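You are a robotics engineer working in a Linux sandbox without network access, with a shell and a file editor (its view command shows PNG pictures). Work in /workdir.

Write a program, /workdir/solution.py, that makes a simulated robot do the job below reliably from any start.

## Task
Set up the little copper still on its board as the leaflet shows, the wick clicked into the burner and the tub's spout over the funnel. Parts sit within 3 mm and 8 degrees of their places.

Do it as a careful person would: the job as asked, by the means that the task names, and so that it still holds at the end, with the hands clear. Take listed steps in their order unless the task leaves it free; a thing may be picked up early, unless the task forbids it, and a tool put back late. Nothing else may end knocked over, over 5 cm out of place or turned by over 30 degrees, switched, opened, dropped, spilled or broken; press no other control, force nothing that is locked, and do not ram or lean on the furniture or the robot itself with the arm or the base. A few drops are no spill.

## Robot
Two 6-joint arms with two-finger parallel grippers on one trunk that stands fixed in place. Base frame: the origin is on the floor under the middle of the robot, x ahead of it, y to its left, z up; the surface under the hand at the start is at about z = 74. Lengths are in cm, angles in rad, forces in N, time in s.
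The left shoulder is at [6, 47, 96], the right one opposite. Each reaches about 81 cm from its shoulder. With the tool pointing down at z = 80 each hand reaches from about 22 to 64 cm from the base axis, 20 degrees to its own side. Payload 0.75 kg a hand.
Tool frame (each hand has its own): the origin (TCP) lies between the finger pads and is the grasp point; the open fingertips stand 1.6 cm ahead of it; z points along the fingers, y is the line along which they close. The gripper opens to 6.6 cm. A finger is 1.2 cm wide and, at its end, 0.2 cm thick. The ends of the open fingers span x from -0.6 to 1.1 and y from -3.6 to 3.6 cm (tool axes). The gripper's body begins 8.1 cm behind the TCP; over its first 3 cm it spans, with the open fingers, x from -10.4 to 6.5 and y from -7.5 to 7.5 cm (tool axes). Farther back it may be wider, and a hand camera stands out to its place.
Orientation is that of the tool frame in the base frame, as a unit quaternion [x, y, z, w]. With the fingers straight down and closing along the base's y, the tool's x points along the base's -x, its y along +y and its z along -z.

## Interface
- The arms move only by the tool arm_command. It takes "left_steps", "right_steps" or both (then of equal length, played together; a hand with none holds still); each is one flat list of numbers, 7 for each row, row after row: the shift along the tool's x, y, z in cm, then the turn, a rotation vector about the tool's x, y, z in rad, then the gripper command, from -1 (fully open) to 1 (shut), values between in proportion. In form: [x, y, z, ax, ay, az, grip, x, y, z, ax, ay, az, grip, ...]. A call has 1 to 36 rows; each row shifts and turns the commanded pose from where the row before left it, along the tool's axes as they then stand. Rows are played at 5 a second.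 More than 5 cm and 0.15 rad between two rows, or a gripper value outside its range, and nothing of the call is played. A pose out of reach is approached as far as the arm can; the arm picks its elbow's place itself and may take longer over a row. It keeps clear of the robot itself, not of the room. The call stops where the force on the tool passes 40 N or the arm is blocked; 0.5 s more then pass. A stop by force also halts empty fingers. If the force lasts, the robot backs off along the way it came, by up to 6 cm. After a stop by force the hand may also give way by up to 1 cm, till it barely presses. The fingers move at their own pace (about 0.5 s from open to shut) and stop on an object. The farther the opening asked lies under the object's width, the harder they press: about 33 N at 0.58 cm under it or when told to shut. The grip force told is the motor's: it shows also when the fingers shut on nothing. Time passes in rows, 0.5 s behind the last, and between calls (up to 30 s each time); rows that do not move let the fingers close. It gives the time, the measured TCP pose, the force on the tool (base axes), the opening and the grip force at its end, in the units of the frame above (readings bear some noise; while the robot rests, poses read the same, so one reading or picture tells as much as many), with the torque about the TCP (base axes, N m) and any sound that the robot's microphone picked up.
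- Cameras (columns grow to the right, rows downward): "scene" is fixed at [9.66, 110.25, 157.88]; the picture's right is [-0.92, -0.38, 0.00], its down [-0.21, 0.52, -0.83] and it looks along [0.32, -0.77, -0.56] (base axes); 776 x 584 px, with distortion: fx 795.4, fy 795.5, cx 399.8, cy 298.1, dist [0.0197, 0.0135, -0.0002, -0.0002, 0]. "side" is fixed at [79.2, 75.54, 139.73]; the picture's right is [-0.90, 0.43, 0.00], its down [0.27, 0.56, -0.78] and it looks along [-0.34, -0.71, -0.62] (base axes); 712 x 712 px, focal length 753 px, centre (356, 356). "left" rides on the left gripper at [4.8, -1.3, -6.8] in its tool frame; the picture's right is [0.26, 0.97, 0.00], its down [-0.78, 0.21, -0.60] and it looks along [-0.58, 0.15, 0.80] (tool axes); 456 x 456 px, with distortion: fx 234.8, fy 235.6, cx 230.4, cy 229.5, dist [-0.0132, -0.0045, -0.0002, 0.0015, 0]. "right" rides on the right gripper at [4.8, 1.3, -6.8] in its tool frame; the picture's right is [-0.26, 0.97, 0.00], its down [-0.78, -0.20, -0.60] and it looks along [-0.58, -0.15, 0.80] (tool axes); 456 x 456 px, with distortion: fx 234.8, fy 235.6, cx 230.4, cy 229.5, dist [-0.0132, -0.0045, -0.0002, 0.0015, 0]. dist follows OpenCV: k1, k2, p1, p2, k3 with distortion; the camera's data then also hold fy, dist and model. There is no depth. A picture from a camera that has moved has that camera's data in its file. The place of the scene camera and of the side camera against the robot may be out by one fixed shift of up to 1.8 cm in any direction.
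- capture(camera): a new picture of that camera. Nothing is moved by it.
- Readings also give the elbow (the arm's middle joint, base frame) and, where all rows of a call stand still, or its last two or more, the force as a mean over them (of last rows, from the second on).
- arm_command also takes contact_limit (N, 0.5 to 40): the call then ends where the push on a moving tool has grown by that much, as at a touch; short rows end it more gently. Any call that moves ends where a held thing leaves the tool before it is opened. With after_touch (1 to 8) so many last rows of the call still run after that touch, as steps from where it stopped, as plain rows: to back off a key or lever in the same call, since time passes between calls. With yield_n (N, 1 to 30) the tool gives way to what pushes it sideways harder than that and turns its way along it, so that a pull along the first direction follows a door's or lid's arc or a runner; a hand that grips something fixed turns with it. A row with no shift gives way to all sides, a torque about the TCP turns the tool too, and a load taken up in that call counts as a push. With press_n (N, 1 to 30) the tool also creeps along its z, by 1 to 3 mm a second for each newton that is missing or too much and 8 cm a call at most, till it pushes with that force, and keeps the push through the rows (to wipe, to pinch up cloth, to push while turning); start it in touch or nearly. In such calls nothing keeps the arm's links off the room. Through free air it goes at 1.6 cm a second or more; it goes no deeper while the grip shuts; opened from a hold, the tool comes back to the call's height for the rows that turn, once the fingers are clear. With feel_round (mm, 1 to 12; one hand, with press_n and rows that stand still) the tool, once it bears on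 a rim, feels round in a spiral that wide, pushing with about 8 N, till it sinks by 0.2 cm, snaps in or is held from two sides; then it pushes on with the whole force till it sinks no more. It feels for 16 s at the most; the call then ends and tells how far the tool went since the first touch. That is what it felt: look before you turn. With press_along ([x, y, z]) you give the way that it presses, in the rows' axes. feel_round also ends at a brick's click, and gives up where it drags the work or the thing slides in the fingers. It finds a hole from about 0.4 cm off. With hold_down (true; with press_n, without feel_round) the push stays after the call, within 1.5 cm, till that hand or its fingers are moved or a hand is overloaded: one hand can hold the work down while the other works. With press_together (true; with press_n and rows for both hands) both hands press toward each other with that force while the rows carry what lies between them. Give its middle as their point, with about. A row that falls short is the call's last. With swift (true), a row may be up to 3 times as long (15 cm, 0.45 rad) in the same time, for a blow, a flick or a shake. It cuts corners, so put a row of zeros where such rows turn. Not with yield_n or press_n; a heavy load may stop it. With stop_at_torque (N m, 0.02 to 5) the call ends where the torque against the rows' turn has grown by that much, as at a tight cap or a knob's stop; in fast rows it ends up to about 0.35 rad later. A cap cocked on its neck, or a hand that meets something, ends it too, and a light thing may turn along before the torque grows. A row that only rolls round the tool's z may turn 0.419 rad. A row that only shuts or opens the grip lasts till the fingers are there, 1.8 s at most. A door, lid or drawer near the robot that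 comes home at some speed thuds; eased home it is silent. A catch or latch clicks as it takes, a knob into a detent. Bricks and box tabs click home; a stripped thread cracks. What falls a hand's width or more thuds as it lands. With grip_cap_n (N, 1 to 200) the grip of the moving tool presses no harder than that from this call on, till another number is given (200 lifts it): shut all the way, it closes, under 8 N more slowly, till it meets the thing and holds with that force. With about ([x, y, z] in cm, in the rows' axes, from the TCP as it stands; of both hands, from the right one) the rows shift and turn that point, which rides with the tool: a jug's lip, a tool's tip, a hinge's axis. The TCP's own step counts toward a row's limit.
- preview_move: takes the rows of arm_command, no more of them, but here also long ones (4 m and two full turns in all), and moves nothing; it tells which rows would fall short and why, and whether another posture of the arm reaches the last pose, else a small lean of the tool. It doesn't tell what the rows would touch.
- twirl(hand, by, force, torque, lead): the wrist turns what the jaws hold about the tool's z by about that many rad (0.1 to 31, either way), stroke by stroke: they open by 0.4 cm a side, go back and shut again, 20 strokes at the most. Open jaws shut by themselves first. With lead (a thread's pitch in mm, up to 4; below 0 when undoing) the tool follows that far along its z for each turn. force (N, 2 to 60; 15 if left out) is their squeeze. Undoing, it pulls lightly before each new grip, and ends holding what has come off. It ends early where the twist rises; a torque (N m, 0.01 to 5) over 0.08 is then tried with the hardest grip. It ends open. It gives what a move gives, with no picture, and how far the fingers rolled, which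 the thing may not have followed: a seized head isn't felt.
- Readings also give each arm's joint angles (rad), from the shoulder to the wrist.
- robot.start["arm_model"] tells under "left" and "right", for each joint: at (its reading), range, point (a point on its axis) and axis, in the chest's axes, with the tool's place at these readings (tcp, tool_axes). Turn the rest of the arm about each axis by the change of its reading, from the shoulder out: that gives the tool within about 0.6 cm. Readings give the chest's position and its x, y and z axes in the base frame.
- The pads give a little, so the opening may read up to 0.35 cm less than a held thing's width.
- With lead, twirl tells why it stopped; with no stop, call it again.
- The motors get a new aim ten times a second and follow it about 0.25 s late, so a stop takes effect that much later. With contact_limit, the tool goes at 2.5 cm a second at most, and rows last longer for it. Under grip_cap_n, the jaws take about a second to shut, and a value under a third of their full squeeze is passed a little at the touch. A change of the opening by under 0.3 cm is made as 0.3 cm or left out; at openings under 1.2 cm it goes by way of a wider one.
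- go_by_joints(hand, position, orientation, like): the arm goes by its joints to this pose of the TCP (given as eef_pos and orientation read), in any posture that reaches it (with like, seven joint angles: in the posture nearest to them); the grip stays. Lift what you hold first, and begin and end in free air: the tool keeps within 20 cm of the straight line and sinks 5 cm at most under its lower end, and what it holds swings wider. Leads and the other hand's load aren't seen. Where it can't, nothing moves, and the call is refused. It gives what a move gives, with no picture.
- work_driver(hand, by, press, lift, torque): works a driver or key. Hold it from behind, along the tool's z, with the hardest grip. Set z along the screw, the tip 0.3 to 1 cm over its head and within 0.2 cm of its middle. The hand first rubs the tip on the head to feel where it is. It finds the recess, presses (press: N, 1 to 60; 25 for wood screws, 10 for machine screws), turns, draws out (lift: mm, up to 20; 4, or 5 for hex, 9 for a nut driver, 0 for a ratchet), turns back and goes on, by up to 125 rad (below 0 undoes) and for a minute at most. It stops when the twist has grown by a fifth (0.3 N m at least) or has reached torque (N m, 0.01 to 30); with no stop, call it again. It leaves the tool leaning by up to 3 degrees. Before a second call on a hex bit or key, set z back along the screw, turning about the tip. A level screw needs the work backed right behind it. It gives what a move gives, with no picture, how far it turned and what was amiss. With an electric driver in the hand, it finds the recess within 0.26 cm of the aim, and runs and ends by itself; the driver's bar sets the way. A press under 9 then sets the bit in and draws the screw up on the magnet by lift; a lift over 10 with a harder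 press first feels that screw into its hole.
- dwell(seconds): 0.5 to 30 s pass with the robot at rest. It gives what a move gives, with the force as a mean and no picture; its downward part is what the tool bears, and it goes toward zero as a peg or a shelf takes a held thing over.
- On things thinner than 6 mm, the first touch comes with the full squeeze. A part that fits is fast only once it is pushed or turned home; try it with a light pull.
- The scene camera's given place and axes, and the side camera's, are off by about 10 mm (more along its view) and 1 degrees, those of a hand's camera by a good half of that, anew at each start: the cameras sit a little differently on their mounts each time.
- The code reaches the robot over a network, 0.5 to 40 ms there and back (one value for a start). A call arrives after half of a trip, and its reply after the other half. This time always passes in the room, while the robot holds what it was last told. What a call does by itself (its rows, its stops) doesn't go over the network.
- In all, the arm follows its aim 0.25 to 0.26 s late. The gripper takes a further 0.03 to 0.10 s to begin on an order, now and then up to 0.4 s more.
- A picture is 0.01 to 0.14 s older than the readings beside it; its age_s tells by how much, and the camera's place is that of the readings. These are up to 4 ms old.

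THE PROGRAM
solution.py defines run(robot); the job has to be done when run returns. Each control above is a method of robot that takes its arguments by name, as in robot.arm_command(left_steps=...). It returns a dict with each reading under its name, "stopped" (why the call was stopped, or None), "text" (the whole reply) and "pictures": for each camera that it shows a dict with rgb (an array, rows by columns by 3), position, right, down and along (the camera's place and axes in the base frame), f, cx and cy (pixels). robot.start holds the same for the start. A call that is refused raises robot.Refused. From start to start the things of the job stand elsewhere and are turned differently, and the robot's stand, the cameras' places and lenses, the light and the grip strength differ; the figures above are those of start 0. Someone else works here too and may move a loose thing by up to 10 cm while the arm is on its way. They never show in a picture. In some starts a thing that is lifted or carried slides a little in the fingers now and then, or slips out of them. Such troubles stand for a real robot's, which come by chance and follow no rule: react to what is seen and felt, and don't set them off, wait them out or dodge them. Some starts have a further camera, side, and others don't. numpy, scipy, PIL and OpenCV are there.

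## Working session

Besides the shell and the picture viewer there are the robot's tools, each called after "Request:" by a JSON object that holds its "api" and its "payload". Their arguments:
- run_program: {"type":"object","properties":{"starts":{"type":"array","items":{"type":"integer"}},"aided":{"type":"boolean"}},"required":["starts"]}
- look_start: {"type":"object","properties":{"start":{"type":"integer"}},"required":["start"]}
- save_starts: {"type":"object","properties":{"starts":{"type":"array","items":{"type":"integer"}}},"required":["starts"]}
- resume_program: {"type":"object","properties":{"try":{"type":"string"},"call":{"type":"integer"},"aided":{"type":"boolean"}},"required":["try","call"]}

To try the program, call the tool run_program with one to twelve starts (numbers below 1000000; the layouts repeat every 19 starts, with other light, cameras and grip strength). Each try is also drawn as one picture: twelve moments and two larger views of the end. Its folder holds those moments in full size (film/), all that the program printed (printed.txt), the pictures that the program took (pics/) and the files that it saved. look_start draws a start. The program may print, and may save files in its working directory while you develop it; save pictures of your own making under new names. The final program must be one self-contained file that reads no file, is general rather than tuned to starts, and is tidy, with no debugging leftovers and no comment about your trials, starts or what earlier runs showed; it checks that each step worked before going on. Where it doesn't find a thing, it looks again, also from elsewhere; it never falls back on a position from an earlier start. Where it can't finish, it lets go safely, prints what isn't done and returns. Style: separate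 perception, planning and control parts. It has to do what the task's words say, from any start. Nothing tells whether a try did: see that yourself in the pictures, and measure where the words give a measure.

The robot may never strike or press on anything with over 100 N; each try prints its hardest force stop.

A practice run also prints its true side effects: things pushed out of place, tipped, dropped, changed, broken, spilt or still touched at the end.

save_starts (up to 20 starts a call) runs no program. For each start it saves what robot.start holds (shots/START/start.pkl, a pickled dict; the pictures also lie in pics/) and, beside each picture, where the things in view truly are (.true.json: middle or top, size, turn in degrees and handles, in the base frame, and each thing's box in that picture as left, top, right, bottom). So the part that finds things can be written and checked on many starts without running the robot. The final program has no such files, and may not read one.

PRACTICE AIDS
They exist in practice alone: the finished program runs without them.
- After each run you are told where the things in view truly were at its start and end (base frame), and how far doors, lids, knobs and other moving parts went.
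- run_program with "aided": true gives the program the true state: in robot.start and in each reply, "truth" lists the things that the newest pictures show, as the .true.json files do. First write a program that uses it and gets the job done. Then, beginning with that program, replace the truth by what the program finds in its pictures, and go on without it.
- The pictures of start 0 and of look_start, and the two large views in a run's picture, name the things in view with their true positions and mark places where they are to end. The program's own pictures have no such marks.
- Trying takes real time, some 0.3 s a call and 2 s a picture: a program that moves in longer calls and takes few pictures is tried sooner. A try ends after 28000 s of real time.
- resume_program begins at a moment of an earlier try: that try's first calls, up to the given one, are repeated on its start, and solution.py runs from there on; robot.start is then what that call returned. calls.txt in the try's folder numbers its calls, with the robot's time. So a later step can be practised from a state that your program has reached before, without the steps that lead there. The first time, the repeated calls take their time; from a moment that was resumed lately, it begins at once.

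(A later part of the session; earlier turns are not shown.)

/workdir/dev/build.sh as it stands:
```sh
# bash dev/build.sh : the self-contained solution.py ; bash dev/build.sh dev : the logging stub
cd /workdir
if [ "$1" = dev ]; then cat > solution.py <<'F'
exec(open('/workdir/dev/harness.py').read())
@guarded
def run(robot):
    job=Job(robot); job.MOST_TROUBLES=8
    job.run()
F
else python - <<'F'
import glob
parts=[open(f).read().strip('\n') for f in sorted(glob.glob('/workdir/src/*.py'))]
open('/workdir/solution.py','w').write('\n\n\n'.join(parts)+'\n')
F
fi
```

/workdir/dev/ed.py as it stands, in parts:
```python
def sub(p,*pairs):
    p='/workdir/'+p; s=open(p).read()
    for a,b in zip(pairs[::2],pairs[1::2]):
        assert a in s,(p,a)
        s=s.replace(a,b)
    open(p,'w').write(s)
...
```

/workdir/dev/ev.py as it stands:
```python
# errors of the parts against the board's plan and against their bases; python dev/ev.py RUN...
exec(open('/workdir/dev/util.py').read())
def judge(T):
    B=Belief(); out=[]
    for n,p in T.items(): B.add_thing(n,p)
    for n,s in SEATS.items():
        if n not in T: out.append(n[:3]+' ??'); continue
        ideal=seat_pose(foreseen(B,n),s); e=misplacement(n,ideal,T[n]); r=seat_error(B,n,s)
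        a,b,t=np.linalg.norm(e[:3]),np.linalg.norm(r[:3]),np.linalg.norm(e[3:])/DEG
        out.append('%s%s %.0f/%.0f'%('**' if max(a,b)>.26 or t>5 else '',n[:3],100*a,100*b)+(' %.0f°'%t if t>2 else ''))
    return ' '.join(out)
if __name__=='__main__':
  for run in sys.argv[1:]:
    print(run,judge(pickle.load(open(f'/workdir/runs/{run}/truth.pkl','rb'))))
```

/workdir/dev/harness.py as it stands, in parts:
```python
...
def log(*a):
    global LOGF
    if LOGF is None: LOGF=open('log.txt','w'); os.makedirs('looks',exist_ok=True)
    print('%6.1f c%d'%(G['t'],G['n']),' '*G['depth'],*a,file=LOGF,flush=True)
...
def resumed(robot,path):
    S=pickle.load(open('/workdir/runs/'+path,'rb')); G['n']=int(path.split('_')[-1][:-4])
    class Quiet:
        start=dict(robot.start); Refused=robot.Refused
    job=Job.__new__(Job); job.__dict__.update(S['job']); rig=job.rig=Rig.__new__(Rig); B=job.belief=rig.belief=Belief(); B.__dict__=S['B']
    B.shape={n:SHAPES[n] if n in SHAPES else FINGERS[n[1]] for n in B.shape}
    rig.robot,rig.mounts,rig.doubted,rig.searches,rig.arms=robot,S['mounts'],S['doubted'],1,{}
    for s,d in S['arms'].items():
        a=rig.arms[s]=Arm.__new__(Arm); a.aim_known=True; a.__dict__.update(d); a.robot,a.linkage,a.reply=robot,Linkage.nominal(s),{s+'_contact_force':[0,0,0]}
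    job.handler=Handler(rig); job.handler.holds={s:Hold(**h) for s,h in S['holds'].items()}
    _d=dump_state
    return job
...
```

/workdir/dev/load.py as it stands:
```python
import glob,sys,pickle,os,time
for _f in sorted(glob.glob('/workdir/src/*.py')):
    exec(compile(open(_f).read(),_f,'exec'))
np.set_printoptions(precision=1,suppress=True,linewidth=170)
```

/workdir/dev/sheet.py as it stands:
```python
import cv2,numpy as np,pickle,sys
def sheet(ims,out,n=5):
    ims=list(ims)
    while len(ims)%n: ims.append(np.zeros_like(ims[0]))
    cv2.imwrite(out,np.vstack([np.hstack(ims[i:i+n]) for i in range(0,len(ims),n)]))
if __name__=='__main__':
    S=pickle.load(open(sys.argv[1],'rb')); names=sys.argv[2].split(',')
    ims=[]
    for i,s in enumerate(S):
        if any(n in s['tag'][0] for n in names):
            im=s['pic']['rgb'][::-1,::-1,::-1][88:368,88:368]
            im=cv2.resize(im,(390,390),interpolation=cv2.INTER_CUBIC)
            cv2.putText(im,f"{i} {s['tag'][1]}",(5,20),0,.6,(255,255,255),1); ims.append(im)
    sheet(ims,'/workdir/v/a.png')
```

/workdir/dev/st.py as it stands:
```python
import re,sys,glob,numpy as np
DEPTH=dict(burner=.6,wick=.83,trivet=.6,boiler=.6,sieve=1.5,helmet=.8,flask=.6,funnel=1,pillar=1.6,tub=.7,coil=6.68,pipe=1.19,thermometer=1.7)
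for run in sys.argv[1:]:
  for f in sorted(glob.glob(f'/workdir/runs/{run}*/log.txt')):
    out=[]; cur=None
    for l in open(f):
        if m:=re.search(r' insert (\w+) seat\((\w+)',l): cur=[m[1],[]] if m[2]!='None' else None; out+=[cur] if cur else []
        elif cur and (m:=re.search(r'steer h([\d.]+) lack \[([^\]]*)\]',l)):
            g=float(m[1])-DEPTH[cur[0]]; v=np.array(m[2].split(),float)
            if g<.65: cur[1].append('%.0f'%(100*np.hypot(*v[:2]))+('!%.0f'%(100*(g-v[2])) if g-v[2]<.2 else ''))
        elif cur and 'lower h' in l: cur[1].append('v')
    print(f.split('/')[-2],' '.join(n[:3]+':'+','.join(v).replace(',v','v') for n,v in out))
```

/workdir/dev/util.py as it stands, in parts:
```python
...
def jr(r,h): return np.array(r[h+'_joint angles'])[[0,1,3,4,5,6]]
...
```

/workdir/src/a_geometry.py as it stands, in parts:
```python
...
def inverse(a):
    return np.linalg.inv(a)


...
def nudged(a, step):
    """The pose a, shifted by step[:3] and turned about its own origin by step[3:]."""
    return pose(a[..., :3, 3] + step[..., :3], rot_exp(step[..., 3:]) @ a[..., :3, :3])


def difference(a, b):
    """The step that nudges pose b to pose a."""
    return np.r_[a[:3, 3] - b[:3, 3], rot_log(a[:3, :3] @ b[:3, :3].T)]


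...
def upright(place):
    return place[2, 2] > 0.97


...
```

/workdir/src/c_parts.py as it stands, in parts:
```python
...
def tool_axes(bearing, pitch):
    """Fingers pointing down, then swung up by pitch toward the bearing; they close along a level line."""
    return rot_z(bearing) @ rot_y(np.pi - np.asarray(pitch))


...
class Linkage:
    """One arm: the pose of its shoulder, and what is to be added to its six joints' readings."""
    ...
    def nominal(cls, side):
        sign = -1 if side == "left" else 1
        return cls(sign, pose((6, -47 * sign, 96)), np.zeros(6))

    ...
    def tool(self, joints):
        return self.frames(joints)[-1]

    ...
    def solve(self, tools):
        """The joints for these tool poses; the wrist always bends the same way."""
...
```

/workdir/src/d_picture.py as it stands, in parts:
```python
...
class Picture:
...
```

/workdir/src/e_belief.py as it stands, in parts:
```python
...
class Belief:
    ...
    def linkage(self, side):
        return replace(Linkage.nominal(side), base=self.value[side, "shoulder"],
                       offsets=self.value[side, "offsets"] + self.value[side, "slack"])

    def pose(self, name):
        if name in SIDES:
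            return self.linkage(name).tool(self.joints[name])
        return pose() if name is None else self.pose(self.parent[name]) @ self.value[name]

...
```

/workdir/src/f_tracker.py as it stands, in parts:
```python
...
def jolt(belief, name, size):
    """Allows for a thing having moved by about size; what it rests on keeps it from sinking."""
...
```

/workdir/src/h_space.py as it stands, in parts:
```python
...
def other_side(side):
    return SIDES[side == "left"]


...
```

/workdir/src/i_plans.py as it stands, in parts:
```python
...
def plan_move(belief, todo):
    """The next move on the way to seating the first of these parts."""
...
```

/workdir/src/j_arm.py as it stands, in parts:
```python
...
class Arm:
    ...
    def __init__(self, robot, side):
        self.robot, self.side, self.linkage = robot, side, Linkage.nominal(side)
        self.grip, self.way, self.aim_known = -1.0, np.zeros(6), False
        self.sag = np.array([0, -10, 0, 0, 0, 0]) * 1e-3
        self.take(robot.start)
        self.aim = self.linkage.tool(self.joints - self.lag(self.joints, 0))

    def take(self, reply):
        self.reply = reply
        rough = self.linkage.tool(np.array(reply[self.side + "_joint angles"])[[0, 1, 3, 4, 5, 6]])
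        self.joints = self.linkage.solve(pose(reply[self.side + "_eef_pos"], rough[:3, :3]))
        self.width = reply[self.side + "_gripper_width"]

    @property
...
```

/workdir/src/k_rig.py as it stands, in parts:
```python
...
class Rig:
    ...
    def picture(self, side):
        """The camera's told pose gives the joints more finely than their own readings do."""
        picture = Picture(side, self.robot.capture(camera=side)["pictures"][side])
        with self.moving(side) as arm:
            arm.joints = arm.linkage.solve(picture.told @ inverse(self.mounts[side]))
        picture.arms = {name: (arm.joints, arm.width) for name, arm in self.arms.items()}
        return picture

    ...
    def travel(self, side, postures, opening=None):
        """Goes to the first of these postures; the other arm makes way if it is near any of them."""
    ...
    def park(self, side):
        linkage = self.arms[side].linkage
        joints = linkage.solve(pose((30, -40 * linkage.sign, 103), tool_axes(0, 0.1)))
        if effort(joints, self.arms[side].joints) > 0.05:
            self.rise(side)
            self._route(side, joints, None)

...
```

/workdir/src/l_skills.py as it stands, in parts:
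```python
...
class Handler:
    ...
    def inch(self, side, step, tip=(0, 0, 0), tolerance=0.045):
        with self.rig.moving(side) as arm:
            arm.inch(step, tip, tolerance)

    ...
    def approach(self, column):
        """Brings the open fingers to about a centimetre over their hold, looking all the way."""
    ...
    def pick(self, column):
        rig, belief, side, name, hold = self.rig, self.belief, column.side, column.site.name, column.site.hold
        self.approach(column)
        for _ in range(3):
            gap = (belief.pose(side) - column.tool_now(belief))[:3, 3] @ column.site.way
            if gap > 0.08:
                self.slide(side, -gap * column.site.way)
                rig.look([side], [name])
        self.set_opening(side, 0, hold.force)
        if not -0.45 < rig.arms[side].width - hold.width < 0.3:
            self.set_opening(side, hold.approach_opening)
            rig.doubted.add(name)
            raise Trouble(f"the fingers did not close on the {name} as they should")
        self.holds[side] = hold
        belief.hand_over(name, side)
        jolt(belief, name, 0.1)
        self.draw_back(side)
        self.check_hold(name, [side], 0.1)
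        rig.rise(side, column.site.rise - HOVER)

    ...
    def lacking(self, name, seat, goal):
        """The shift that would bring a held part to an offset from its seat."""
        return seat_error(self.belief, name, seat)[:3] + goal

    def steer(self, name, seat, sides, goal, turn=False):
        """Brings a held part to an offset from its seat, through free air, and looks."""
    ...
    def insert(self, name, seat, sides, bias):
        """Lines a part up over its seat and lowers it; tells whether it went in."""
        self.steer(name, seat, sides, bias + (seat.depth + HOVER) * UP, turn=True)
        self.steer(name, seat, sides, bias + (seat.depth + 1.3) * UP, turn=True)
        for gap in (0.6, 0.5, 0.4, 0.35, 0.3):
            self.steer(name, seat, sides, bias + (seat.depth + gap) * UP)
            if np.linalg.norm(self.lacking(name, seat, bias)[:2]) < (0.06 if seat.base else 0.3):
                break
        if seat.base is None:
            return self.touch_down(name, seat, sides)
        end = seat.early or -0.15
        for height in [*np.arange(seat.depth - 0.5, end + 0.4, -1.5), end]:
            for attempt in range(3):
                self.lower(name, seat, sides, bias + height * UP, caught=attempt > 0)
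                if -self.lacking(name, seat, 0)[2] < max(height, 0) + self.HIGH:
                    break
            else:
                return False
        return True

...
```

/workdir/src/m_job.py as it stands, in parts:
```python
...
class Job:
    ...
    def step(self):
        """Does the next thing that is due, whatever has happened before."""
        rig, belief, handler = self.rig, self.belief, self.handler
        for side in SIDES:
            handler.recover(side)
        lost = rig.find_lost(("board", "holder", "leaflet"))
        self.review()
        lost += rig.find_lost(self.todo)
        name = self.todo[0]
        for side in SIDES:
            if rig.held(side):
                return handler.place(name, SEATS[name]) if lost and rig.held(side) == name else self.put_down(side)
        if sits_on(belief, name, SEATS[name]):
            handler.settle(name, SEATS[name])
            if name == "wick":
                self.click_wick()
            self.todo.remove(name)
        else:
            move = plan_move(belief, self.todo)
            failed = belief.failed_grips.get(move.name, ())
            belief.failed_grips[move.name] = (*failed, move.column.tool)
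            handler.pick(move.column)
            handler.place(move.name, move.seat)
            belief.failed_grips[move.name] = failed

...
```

Request:
{"api": "run_program", "payload": {"starts": [0,4], "aided": true}}

```text
start 0: the program ran to its end; ended at 12 s after 10 calls; force stops 0; side effects: none; picture: runs/038_start0/film.png
truly, at the start (base frame, cm): still board middle [53.0, 5.0, 75.5], turned -90.0 degrees; spirit burner middle [42.5, 47.9, 75.3], turned 29.0 degrees; iron trivet middle [45.8, 27.8, 77.1], turned -105.0 degrees; copper boiler middle [61.6, 29.0, 78.4], turned -88.0 degrees; mash sieve middle [66.6, 11.0, 75.6], turned -98.0 degrees; copper helmet middle [51.6, 43.9, 77.3], turned -105.0 degrees; oak pillar middle [64.6, -38.1, 78.3], turned 83.0 degrees; cooling tub middle [61.6, -27.6, 77.9], turned -1.0 degrees; copper coil middle [65.1, -7.6, 78.2], turned 12.0 degrees; swan neck pipe middle [35.2, -1.8, 79.5], turned -88.0 degrees; dial thermometer middle [39.6, 15.7, 75.7], turned 118.0 degrees; blue flask middle [62.5, -17.8, 76.8], turned 169.0 degrees; small funnel middle [44.1, -20.7, 75.5], turned 142.0 degrees; wick plug middle [34.2, 31.1, 75.0], turned 54.0 degrees; pipe holder middle [35.1, 1.2, 76.5], turned -88.0 degrees
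truly, at the end (base frame, cm): still board middle [53.0, 5.0, 75.5], turned -90.0 degrees; spirit burner middle [42.5, 47.9, 75.3], turned 29.0 degrees; iron trivet middle [45.8, 27.8, 77.1], turned -105.0 degrees; copper boiler middle [61.6, 29.0, 78.4], turned -88.0 degrees; mash sieve middle [66.6, 11.0, 75.6], turned -98.0 degrees; copper helmet middle [51.6, 43.9, 77.3], turned -105.0 degrees; oak pillar middle [64.6, -38.1, 78.3], turned 83.0 degrees; cooling tub middle [61.6, -27.6, 77.9], turned -1.0 degrees; copper coil middle [65.1, -7.6, 78.2], turned 12.0 degrees; swan neck pipe middle [35.2, -1.8, 79.5], turned -88.0 degrees; dial thermometer middle [39.6, 15.7, 75.7], turned 118.0 degrees; blue flask middle [62.5, -17.8, 76.8], turned 169.0 degrees; small funnel middle [44.1, -20.7, 75.5], turned 142.0 degrees; wick plug middle [34.2, 31.1, 75.0], turned 54.0 degrees; pipe holder middle [35.1, 1.2, 76.5], turned -88.0 degrees; leaflet middle [81.9, 10.2, 87.3], turned -87.0 degrees
st):
  File "<string>", line 92, in run
  File "solution.py", line 11, in run
    r=robot.capture(camera=side); e=np.array(r[side+'_eef_pos']); c=Picture(side,r['pictures'][side]).told@inverse(rig.mounts[side])
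                                             ~^^^^^^^^^^^^^^^^^
KeyError: 'left_eef_pos'

start 4: the program ran to its end; ended at 15 s after 12 calls; force stops 0; side effects: none; picture: runs/038_start4/film.png
truly, at the start (base frame, cm): still board middle [52.6, 3.0, 75.5], turned -97.0 degrees; spirit burner middle [43.6, 51.6, 75.3], turned -84.0 degrees; iron trivet middle [43.2, 29.3, 77.1], turned -138.0 degrees; copper boiler middle [59.9, 41.0, 78.4], turned -91.0 degrees; mash sieve middle [34.8, 45.5, 75.6], turned -82.0 degrees; copper helmet middle [54.9, 53.7, 77.3], turned -59.0 degrees; oak pillar middle [55.8, -33.7, 78.3], turned -1.0 degrees; cooling tub middle [33.1, -27.0, 77.9], turned -58.0 degrees; copper coil middle [44.8, -19.2, 78.2], turned -87.0 degrees; swan neck pipe middle [28.6, 0.3, 79.5], turned -90.0 degrees; dial thermometer middle [53.1, 31.7, 75.7], turned 8.0 degrees; blue flask middle [49.0, -37.2, 76.8], turned -2.0 degrees; small funnel middle [36.3, 14.6, 75.5], turned -117.0 degrees; wick plug middle [30.3, 30.3, 75.0], turned -38.0 degrees; pipe holder middle [28.6, 3.4, 76.5], turned -90.0 degrees
truly, at the end (base frame, cm): still board middle [52.6, 3.0, 75.5], turned -97.0 degrees; spirit burner middle [43.6, 51.6, 75.3], turned -84.0 degrees; iron trivet middle [43.2, 29.3, 77.1], turned -138.0 degrees; copper boiler middle [59.9, 41.0, 78.4], turned -91.0 degrees; mash sieve middle [34.8, 45.5, 75.6], turned -82.0 degrees; copper helmet middle [54.9, 53.7, 77.3], turned -59.0 degrees; oak pillar middle [55.8, -33.7, 78.3], turned -1.0 degrees; cooling tub middle [33.1, -27.0, 77.9], turned -58.0 degrees; copper coil middle [44.8, -19.2, 78.2], turned -87.0 degrees; swan neck pipe middle [28.6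, 0.3, 79.5], turned -90.0 degrees; dial thermometer middle [53.1, 31.7, 75.7], turned 8.0 degrees; blue flask middle [49.0, -37.2, 76.8], turned -2.0 degrees; small funnel middle [36.3, 14.6, 75.5], turned -117.0 degrees; wick plug middle [30.3, 30.3, 75.0], turned -38.0 degrees; leaflet middle [78.4, 7.3, 87.3], turned -96.0 degrees; pipe holder middle [28.6, 3.4, 76.5], turned -90.0 degrees
st):
  File "<string>", line 92, in run
  File "solution.py", line 11, in run
    r=robot.capture(camera=side); e=np.array(r[side+'_eef_pos']); c=Picture(side,r['pictures'][side]).told@inverse(rig.mounts[side])
                                             ~^^^^^^^^^^^^^^^^^
KeyError: 'left_eef_pos'
```

```bash
cd /workdir; cat > solution.py <<'F'
exec(open('/workdir/dev/harness.py').read())
@guarded
def run(robot):
    rig=Rig(robot); dice=np.random.default_rng(1)
    for side,p,b,pitch in (('left',(53,13,88),-1.2,1.0),('right',(53,1,92),1.2,0.75)):
        arm=rig.arms[side]; rig.park(other_side(side))
        rig.travel(side,arm.linkage.solve(pose(p,tool_axes(b*0.5,pitch*0.7)))[None])
        for k in range(5):
            rig.picture(side); step=np.r_[dice.normal(size=2)*.1,-.1,0,0,0]; goal=nudged(arm.tool,step); n=G['n']
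            arm.inch(step); a=arm.tool; n=G['n']-n; ja=arm.joints
            r=robot.capture(camera=side); c=Picture(side,r['pictures'][side]).told@inverse(rig.mounts[side])
            d=robot.dwell(seconds=1); r2=robot.capture(camera=side); c2=Picture(side,r2['pictures'][side]).told@inverse(rig.mounts[side])
            g=goal[:3,3]; log(side,n,'end',a[:3,3]-g,'told',c[:3,3]-g,'later',np.array(d[side+'_eef_pos'])-g,c2[:3,3]-g,'dq',(1000*(arm.linkage.solve(c)-ja)).round(1))
F
```

```text
(no output)
```

Request:
{"api": "run_program", "payload": {"starts": [0], "aided": true}}

```text
start 0: the program ran to its end; ended at 75 s after 87 calls; force stops 0; side effects: none; picture: runs/039_start0/film.png
truly, at the start (base frame, cm): still board middle [53.0, 5.0, 75.5], turned -90.0 degrees; spirit burner middle [42.5, 47.9, 75.3], turned 29.0 degrees; iron trivet middle [45.8, 27.8, 77.1], turned -105.0 degrees; copper boiler middle [61.6, 29.0, 78.4], turned -88.0 degrees; mash sieve middle [66.6, 11.0, 75.6], turned -98.0 degrees; copper helmet middle [51.6, 43.9, 77.3], turned -105.0 degrees; oak pillar middle [64.6, -38.1, 78.3], turned 83.0 degrees; cooling tub middle [61.6, -27.6, 77.9], turned -1.0 degrees; copper coil middle [65.1, -7.6, 78.2], turned 12.0 degrees; swan neck pipe middle [35.2, -1.8, 79.5], turned -88.0 degrees; dial thermometer middle [39.6, 15.7, 75.7], turned 118.0 degrees; blue flask middle [62.5, -17.8, 76.8], turned 169.0 degrees; small funnel middle [44.1, -20.7, 75.5], turned 142.0 degrees; wick plug middle [34.2, 31.1, 75.0], turned 54.0 degrees; pipe holder middle [35.1, 1.2, 76.5], turned -88.0 degrees
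truly, at the end (base frame, cm): still board middle [53.0, 5.0, 75.5], turned -90.0 degrees; spirit burner middle [42.5, 47.9, 75.3], turned 29.0 degrees; iron trivet middle [45.8, 27.8, 77.1], turned -105.0 degrees; copper boiler middle [61.6, 29.0, 78.4], turned -88.0 degrees; mash sieve middle [66.6, 11.0, 75.6], turned -98.0 degrees; copper helmet middle [51.6, 43.9, 77.3], turned -105.0 degrees; oak pillar middle [64.6, -38.1, 78.3], turned 83.0 degrees; cooling tub middle [61.6, -27.6, 77.9], turned -1.0 degrees; copper coil middle [65.1, -7.6, 78.2], turned 12.0 degrees; swan neck pipe middle [35.2, -1.8, 79.5], turned -88.0 degrees; dial thermometer middle [39.6, 15.7, 75.7], turned 118.0 degrees; blue flask middle [62.5, -17.8, 76.8], turned 169.0 degrees; small funnel middle [44.1, -20.7, 75.5], turned 142.0 degrees; wick plug middle [34.2, 31.1, 75.0], turned 54.0 degrees; pipe holder middle [35.1, 1.2, 76.5], turned -88.0 degrees; leaflet middle [81.9, 10.2, 87.3], turned -87.0 degrees
```

```bash
cd /workdir; cat runs/039_start0/log.txt
```

```text
   1.5 c2  park right
  13.8 c12  left 4 end [-0.   -0.02 -0.28] told [-0.03  0.05 -0.33] later [-0.07 -0.06 -0.35] [-0.13  0.03 -0.38] dq [-1.2 -0.6  3.3  3.6 -2.7 -4. ]
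  19.9 c20  left 4 end [-0.02  0.   -0.29] told [-0.05  0.1  -0.29] later [-0.11 -0.01 -0.37] [-0.16  0.06 -0.4 ] dq [-1.4 -2.5  4.9  2.6 -3.3 -1.5]
  25.9 c28  left 4 end [-0.   -0.01 -0.1 ] told [-0.06  0.09 -0.12] later [-0.07 -0.03 -0.18] [-0.1   0.07 -0.24] dq [-1.  -2.3  5.5  2.  -3.4 -0.4]
  32.0 c36  left 4 end [-0.03  0.01 -0.14] told [-0.05  0.06 -0.19] later [-0.09 -0.   -0.24] [-0.11  0.07 -0.25] dq [-0.8 -0.7  3.3  2.6 -3.1 -5.3]
  38.0 c44  left 4 end [ 0.   -0.04 -0.04] told [-0.02  0.05 -0.04] later [-0.06 -0.01 -0.1 ] [-0.08  0.04 -0.13] dq [-1.6 -2.2  4.7  5.6 -4.2 -5.4]
  38.0 c44  park left
  53.2 c56  right 6 end [-0.03 -0.02 -0.2 ] told [-0.14 -0.02 -0.19] later [-0.06  0.02 -0.21] [-0.18  0.01 -0.2 ] dq [ 1.7 -3.7  6.3 -2.2 -1.   4.9]
  61.4 c66  right 6 end [0.04 0.14 0.24] told [-0.07  0.13  0.29] later [0.   0.17 0.19] [-0.1   0.15  0.24] dq [ 1.4 -2.8  2.9 -0.8  2.6  2.1]
  67.2 c74  right 4 end [-0.   -0.   -0.22] told [-0.08 -0.   -0.21] later [-0.02  0.01 -0.27] [-0.1   0.01 -0.27] dq [ 1.  -1.   1.1 -0.5  2.3  2. ]
  69.6 c79  right 1 end [ 0.   -0.02 -0.38] told [-0.09 -0.03 -0.36] later [-0.01 -0.02 -0.43] [-0.12 -0.01 -0.43] dq [ 1.6 -5.   9.  -2.7 -4.   4.6]
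  75.5 c87  right 4 end [ 0.03  0.03 -0.09] told [-0.04  0.03 -0.08] later [ 0.01  0.03 -0.14] [-0.06  0.03 -0.12] dq [ 1.  -1.8  2.7 -0.9  0.4  2.6]
  75.5 c87  END real 46 cpu 3
```

```bash
cd /workdir; cat > /tmp/t.py <<'F'
exec(open('/workdir/dev/util.py').read())
np.set_printoptions(precision=3,suppress=True)
for h in SIDES:
  M=[];E=[]
  for k in [*range(0,19),*range(100,140)]:
    try: st=pickle.load(open(f'/workdir/shots/{k}/start.pkl','rb'))
    except: continue
    L=Linkage.nominal(h); rough=L.tool(jr(st,h)); t=pose(st[h+'_eef_pos'],rough[:3,:3]); told=Picture(h,st['pictures'][h]).told
    M.append(inverse(t)@told); tq=pose(st[h+'_eef_pos'],Rotation.from_quat(st[h+'_orientation']).as_matrix()); E.append(np.r_[difference(tq,rough),(inverse(tq)@told)[:3,3],(inverse(rough)@told)[:3,3]])
  M=np.array(M); E=np.array(E); D=np.array([difference(m,M[0]) for m in M])
  print(h,len(M),M[:,:3,3].mean(0),D.std(0),'\n eef-rough',E.mean(0),E.std(0)); print(M[0,:3,3],M[4,:3,3])
print(st['pictures'][h].keys(), st['pictures'][h]['position'],st['pictures'][h]['right'],st['pictures'][h].get('age_s'), st[h+'_eef_pos'])
F
python /tmp/t.py
```

```text
left 59 [ 4.753 -1.27  -6.697] [0.046 0.043 0.028 0.001 0.001 0.001] 
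 eef-rough [ 0.008 -0.013  0.003  0.    -0.001 -0.     4.746 -1.27  -6.702  4.745 -1.283 -6.7  ] [0.029 0.023 0.034 0.001 0.001 0.001 0.047 0.04  0.027 0.055 0.043 0.039]
[ 4.707 -1.27  -6.654] [ 4.81  -1.272 -6.702]
right 59 [ 4.77   1.263 -6.75 ] [0.059 0.041 0.024 0.001 0.001 0.001] 
 eef-rough [ 0.    -0.014  0.005  0.    -0.001 -0.001  4.766  1.26  -6.753  4.769  1.249 -6.754] [0.024 0.023 0.033 0.001 0.001 0.001 0.056 0.042 0.024 0.06  0.048 0.035]
[ 4.765  1.175 -6.718] [ 4.76   1.332 -6.748]
dict_keys(['position', 'right', 'down', 'along', 'f', 'cx', 'cy', 'fy', 'dist', 'model', 'age_s', 'rgb']) [ 31.58 -19.68 109.53] [ 0.254  0.967 -0.007] 0.043 [36.29, -20.92, 102.76]
```

```bash
cd /workdir; cat > /tmp/e.py <<'F'
exec(open('/workdir/dev/ed.py').read())
sub('src/j_arm.py','''        self.sag = np.array([0, -10, 0, 0, 0, 0]) * 1e-3
''','''        self.sag, self.bias = np.array([0, -10, 0, 0, 0, 0]) * 1e-3, np.zeros(3)
''','''pose(reply[self.side + "_eef_pos"], rough[:3, :3]))
        self.width = reply[self.side + "_gripper_width"]
''','''pose(reply[self.side + "_eef_pos"] + self.bias, rough[:3, :3]))
        self.width = reply[self.side + "_gripper_width"]

    def refine(self, tool):
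        """Takes the finer tool pose that a picture's data give; later readings are shifted to agree with it."""
        self.joints, self.bias = self.linkage.solve(tool), tool[:3, 3] - self.reply[self.side + "_eef_pos"]
''')
sub('src/k_rig.py','''        """The camera's told pose gives the joints more finely than their own readings do."""
''','','''arm.joints = arm.linkage.solve(picture.told @ inverse(self.mounts[side]))''','''arm.refine(picture.told @ inverse(self.mounts[side]))''')
sub('src/l_skills.py','''        for gap in (0.6, 0.5, 0.4, 0.35, 0.3):
            self.steer(name, seat, sides, bias + (seat.depth + gap) * UP)
            if np.linalg.norm(self.lacking(name, seat, bias)[:2]) < (0.06 if seat.base else 0.3):
                break
''','''        for tolerance in (0.055, 0.06, 0.065, 0.07, 0.08):
            gap = -self.lacking(name, seat, 0)[2] - seat.depth
            self.steer(name, seat, sides, bias + (seat.depth + (min(gap, 0.8) if gap > 0.45 else 0.8)) * UP)
            if np.linalg.norm(self.lacking(name, seat, bias)[:2]) < (tolerance if seat.base else 0.3):
                break
''','''        self.approach(column)
        for _ in range(3):
''','''        if not upright(belief.pose(name)):
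            jolt(belief, name, 0.2)
        self.approach(column)
        for _ in range(3):
''')
sub('dev/harness.py',"{s+'_contact_force':[0,0,0]}","{s+'_contact_force':[0,0,0],s+'_eef_pos':robot.start.get(s+'_eef_pos',Linkage.nominal(s).tool(a.joints)[:3,3]-a.bias)}",'a.aim_known=True;','a.aim_known=True; a.bias=np.zeros(3);')
sub('src/m_job.py','''            move = plan_move(belief, self.todo)
''','''            try:
                move = plan_move(belief, self.todo)
            except Trouble:
                rig.doubted.add(name)
                raise
''')
sub('dev/st.py','g<.65','g<.85'); sub('dev/st2.py','g<.65','g<.85')
F
python /tmp/e.py; bash dev/build.sh dev
```

```text
(no output)
```

Request:
{"api": "run_program", "payload": {"starts": [1,5,6,8], "aided": true}}

```text
start 1: the program ran to its end; ended at 862 s after 822 calls; force stops 0; side effects: none; picture: runs/040_start1/film.png
truly, at the start (base frame, cm): still board middle [46.5, 0.9, 75.5], turned -80.0 degrees; spirit burner middle [40.2, 40.0, 75.3], turned 130.0 degrees; iron trivet middle [38.3, 24.7, 77.1], turned -107.0 degrees; copper boiler middle [52.1, 25.5, 78.4], turned -90.0 degrees; mash sieve middle [62.1, 31.5, 75.6], turned -24.0 degrees; copper helmet middle [51.0, 38.5, 77.3], turned 92.0 degrees; oak pillar middle [42.4, -24.8, 78.3], turned 155.0 degrees; cooling tub middle [54.7, -25.8, 77.9], turned 17.0 degrees; copper coil middle [51.8, -40.8, 78.2], turned 129.0 degrees; swan neck pipe middle [31.1, -9.2, 79.5], turned -89.0 degrees; dial thermometer middle [60.7, -0.7, 75.7], turned 30.0 degrees; blue flask middle [33.5, -38.5, 76.8], turned -57.0 degrees; small funnel middle [40.8, -34.2, 75.5], turned 69.0 degrees; wick plug middle [40.0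, 32.9, 75.0], turned 158.0 degrees; pipe holder middle [31.1, -6.1, 76.5], turned -89.0 degrees
truly, at the end (base frame, cm): still board middle [46.5, 0.9, 75.5], turned -80.0 degrees; spirit burner middle [45.1, 8.8, 76.7], turned 38.0 degrees; iron trivet middle [45.1, 8.8, 78.5], turned -159.0 degrees; copper boiler middle [45.1, 8.8, 85.4], turned -112.0 degrees; mash sieve middle [45.1, 8.8, 89.9], turned -61.0 degrees; copper helmet middle [45.0, 8.8, 92.3], turned 19.0 degrees; oak pillar middle [47.2, -3.0, 79.6], turned 135.0 degrees; cooling tub middle [47.6, -5.1, 87.1], turned -81.0 degrees; copper coil middle [47.2, -3.0, 88.5], turned -152.0 degrees; swan neck pipe middle [46.1, 2.9, 96.0], turned -79.0 degrees; dial thermometer middle [45.7, 5.3, 100.6], turned 131.0 degrees; blue flask middle [48.4, -10.4, 78.2], turned -98.0 degrees; small funnel middle [48.5, -10.5, 81.4], turned 39.0 degrees; wick plug middle [45.1, 8.8, 78.4], turned 160.0 degrees; pipe holder middle [31.1, -6.0, 76.5], turned -88.0 degrees
The still is set up.

start 5: the program ran to its end; ended at 877 s after 840 calls; force stops 0; side effects: none; picture: runs/040_start5/film.png
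truly, at the start (base frame, cm): still board middle [50.0, 0.4, 75.5], turned -92.0 degrees; spirit burner middle [50.6, 41.7, 75.3], turned 118.0 degrees; iron trivet middle [33.4, 30.5, 77.1], turned -19.0 degrees; copper boiler middle [51.3, 25.8, 78.4], turned -135.0 degrees; mash sieve middle [65.9, 48.6, 75.6], turned 16.0 degrees; copper helmet middle [63.5, 39.8, 77.3], turned -112.0 degrees; oak pillar middle [41.8, -33.1, 78.3], turned -20.0 degrees; cooling tub middle [54.4, -25.3, 77.9], turned 32.0 degrees; copper coil middle [62.0, -10.5, 78.2], turned -174.0 degrees; swan neck pipe middle [31.6, -6.2, 79.5], turned -91.0 degrees; dial thermometer middle [36.0, 12.7, 75.7], turned 27.0 degrees; blue flask middle [30.2, -24.9, 76.8], turned 6.0 degrees; small funnel middle [43.0, -19.6, 75.5], turned -129.0 degrees; wick plug middle [37.2, -7.7, 75.0], turned 38.0 degrees; pipe holder middle [31.6, -3.1, 76.5], turned -91.0 degrees
truly, at the end (base frame, cm): still board middle [50.0, 0.4, 75.5], turned -92.0 degrees; spirit burner middle [50.1, 8.4, 76.7], turned 32.0 degrees; iron trivet middle [50.2, 8.3, 78.5], turned -77.0 degrees; copper boiler middle [50.2, 8.3, 85.4], turned -149.0 degrees; mash sieve middle [50.2, 8.3, 89.9], turned -34.0 degrees; copper helmet middle [50.2, 8.3, 92.3], turned -167.0 degrees; oak pillar middle [49.9, -3.6, 79.6], turned 54.0 degrees; cooling tub middle [49.9, -5.7, 87.1], turned -92.0 degrees; copper coil middle [50.0, -3.7, 88.5], turned -167.0 degrees; swan neck pipe middle [50.1, 2.3, 96.0], turned -92.0 degrees; dial thermometer middle [50.1, 4.7, 100.6], turned 93.0 degrees; blue flask middle [49.5, -11.1, 78.2], turned -57.0 degrees; small funnel middle [49.6, -11.1, 81.4], turned -84.0 degrees; wick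 plug middle [50.1, 8.4, 78.4], turned -87.0 degrees
Trying again: the wick is not where it was believed to be
The still is set up.

start 6: the program ran to its end; ended at 935 s after 820 calls; force stops 0; side effects: none; picture: runs/040_start6/film.png
truly, at the start (base frame, cm): still board middle [45.7, 1.4, 75.5], turned 98.0 degrees; spirit burner middle [33.9, 54.4, 75.3], turned -135.0 degrees; iron trivet middle [38.9, 35.3, 77.1], turned -105.0 degrees; copper boiler middle [57.3, 25.7, 78.4], turned 178.0 degrees; mash sieve middle [34.7, 45.1, 75.6], turned -176.0 degrees; copper helmet middle [68.3, 47.3, 77.3], turned 58.0 degrees; oak pillar middle [41.1, -22.9, 78.3], turned 7.0 degrees; cooling tub middle [56.3, -27.3, 77.9], turned 75.0 degrees; copper coil middle [64.0, 13.7, 78.2], turned -107.0 degrees; swan neck pipe middle [30.8, -3.9, 79.5], turned -92.0 degrees; dial thermometer middle [46.9, 23.4, 75.7], turned -14.0 degrees; blue flask middle [64.5, -16.5, 76.8], turned -85.0 degrees; small funnel middle [33.5, -24.4, 75.5], turned -111.0 degrees; wick plug middle [50.9, 51.3, 75.0], turned 38.0 degrees; pipe holder middle [30.9, -0.8, 76.5], turned -92.0 degrees
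truly, at the end (base frame, cm): still board middle [45.7, 1.4, 75.5], turned 98.0 degrees; spirit burner middle [46.6, -6.6, 76.7], turned 52.0 degrees; iron trivet middle [46.8, -6.6, 78.5], turned 129.0 degrees; copper boiler middle [46.8, -6.7, 85.4], turned 119.0 degrees; mash sieve middle [46.8, -6.7, 89.9], turned 42.0 degrees; copper helmet middle [46.8, -6.6, 92.3], turned -27.0 degrees; oak pillar middle [45.1, 5.3, 79.6], turned 77.0 degrees; cooling tub middle [44.9, 7.5, 87.1], turned 96.0 degrees; copper coil middle [45.2, 5.3, 88.5], turned -123.0 degrees; swan neck pipe middle [46.0, -0.6, 96.0], turned 98.0 degrees; dial thermometer middle [46.3, -2.9, 100.6], turned 55.0 degrees; blue flask middle [44.1, 12.7, 78.2], turned -27.0 degrees; small funnel middle [44.1, 12.7, 81.4], turned 3.0 degrees; wick plug middle [46.6, -6.6, 78.4], turned 145.0 degrees
Trying again: the right arm stopped: stopped in row 10 (right hand): the held thing left the tool; the commanded pose is now the measured one
The still is set up.

start 8: the program ran to its end; ended at 1075 s after 798 calls; force stops 0; side effects: none; picture: runs/040_start8/film.png
truly, at the start (base frame, cm): still board middle [44.8, 2.6, 75.5], turned -89.0 degrees; spirit burner middle [29.1, 44.2, 75.3], turned 96.0 degrees; iron trivet middle [36.3, 30.1, 77.1], turned -164.0 degrees; copper boiler middle [52.3, 27.3, 78.4], turned -87.0 degrees; mash sieve middle [41.2, 56.8, 75.6], turned -174.0 degrees; copper helmet middle [54.6, 40.4, 77.3], turned 9.0 degrees; oak pillar middle [41.9, -23.8, 78.3], turned -32.0 degrees; cooling tub middle [57.5, -8.0, 77.9], turned -87.0 degrees; copper coil middle [48.6, -40.4, 78.2], turned 103.0 degrees; swan neck pipe middle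 [33.6, 0.2, 79.5], turned -89.0 degrees; dial thermometer middle [45.4, 46.5, 75.7], turned 18.0 degrees; blue flask middle [60.0, -25.5, 76.8], turned -42.0 degrees; small funnel middle [41.7, -31.6, 75.5], turned -136.0 degrees; wick plug middle [31.6, 19.6, 75.9], turned 134.0 degrees; pipe holder middle [33.5, 3.3, 76.5], turned -89.0 degrees; leaflet middle [75.5, 6.9, 87.3], turned -92.0 degrees
truly, at the end (base frame, cm): still board middle [44.8, 2.6, 75.5], turned -89.0 degrees; spirit burner middle [44.7, 10.6, 76.7], turned -54.0 degrees; iron trivet middle [44.7, 10.5, 78.5], turned 132.0 degrees; copper boiler middle [44.6, 10.5, 85.4], turned -117.0 degrees; mash sieve middle [44.7, 10.5, 89.9], turned 67.0 degrees; copper helmet middle [44.7, 10.5, 92.3], turned -42.0 degrees; oak pillar middle [44.9, -1.4, 79.6], turned 16.0 degrees; cooling tub middle [45.0, -3.5, 87.1], turned -89.0 degrees; copper coil middle [44.9, -1.4, 88.5], turned -172.0 degrees; swan neck pipe middle [44.8, 4.5, 96.0], turned -89.0 degrees; dial thermometer middle [44.7, 6.9, 100.6], turned -98.0 degrees; blue flask middle [45.1, -8.8, 78.2], turned -12.0 degrees; small funnel middle [45.1, -8.8, 81.4], turned -145.0 degrees; wick plug middle [44.7, 10.6, 78.4], turned 110.0 degrees
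Trying again: no hand can bring the wick to its place
Trying again: no hand can bring the wick to its place
Trying again: no hand can bring the wick to its place
Trying again: no hand can bring the wick to its place
Trying again: no hand can bring the wick to its place
The still is set up.
```

```bash
cd /workdir; python dev/st.py 040; python dev/st2.py 040 | head -4; python dev/ev.py $(cd runs; ls -d 040*); tail -qn1 runs/040*/log.txt
```

```text
040_start1 bur:3v wic:16,3vv tri:0v boi:4v sie:1vv hel:4vvv fla:1v fun:3vv pil:3vv tub:4v coi:4vvvvvvv coi:4vvvvvvvvv pip:1vvv the:1vvv
040_start5 bur:2v wic:4v tri:4v boi:4v sie:16,5vv hel:6,6,9,9!-7,1vv fla:5v fun:4vv pil:6vv tub:3v coi:6,3vvvvvv pip:36,37!-13,1vvv pip:10,0vv the:14,2vv
040_start6 bur:1v wic:13,1v tri:1v boi:10!20,19,4v sie:6,3vv hel:2vvv fla:1v fun:11,2vv pil:6,6,2vvv tub:3v coi:9,5vvvvv pip:3vv the:7,5vv
040_start8 bur:1v wic:2v tri:9,2v boi:3v sie:2vv hel:5vv fla:5v fun:6,4vv pil:9,5vv tub:2v coi:4vvvvvvvv pip:2vv the:1vv
77
inch error (radial,tangential,z) mean [ 0.   -0.    0.13] median abs [0.03 0.02 0.12] 90% [0.09 0.07 0.32]
look change mean [0.   0.01 0.01] median abs [0.01 0.01 0.01] 90% [0.03 0.02 0.04]
Counter({5: 16, 7: 14, 4: 14, 3: 12, 8: 12, 6: 9})
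040_start1 bur 2/2 wic 7/7 tri 2/2 boi 2/0 sie 2/0 hel 11/10 fla 10/10 fun 12/17 pil 4/4 tub 8/8 coi 4/8 pip 6/1 the 8/7
040_start5 bur 18/18 wic 19/7 tri 12/12 boi 12/0 sie 12/0 hel 12/0 fla 10/10 fun 10/14 pil 4/4 tub 11/7 coi 17/10 pip 11/1 the 11/8
040_start6 bur 23/23 wic 24/7 tri 8/8 boi 18/10 sie 18/0 hel 8/10 fla 9/9 fun 13/10 pil 7/7 tub 6/11 coi 9/14 pip 4/5 the 6/8
040_start8 bur 4/4 wic 8/7 tri 11/11 boi 12/10 sie 11/10 hel 11/10 fla 14/14 fun 17/10 pil 3/3 tub 9/6 coi 4/7 pip 11/5 the 10/6
 862.0 c822  END real 1072 cpu 220
 877.3 c840  END real 1084 cpu 223
 935.1 c820  END real 1079 cpu 231
1075.4 c798  END real 1267 cpu 384
```

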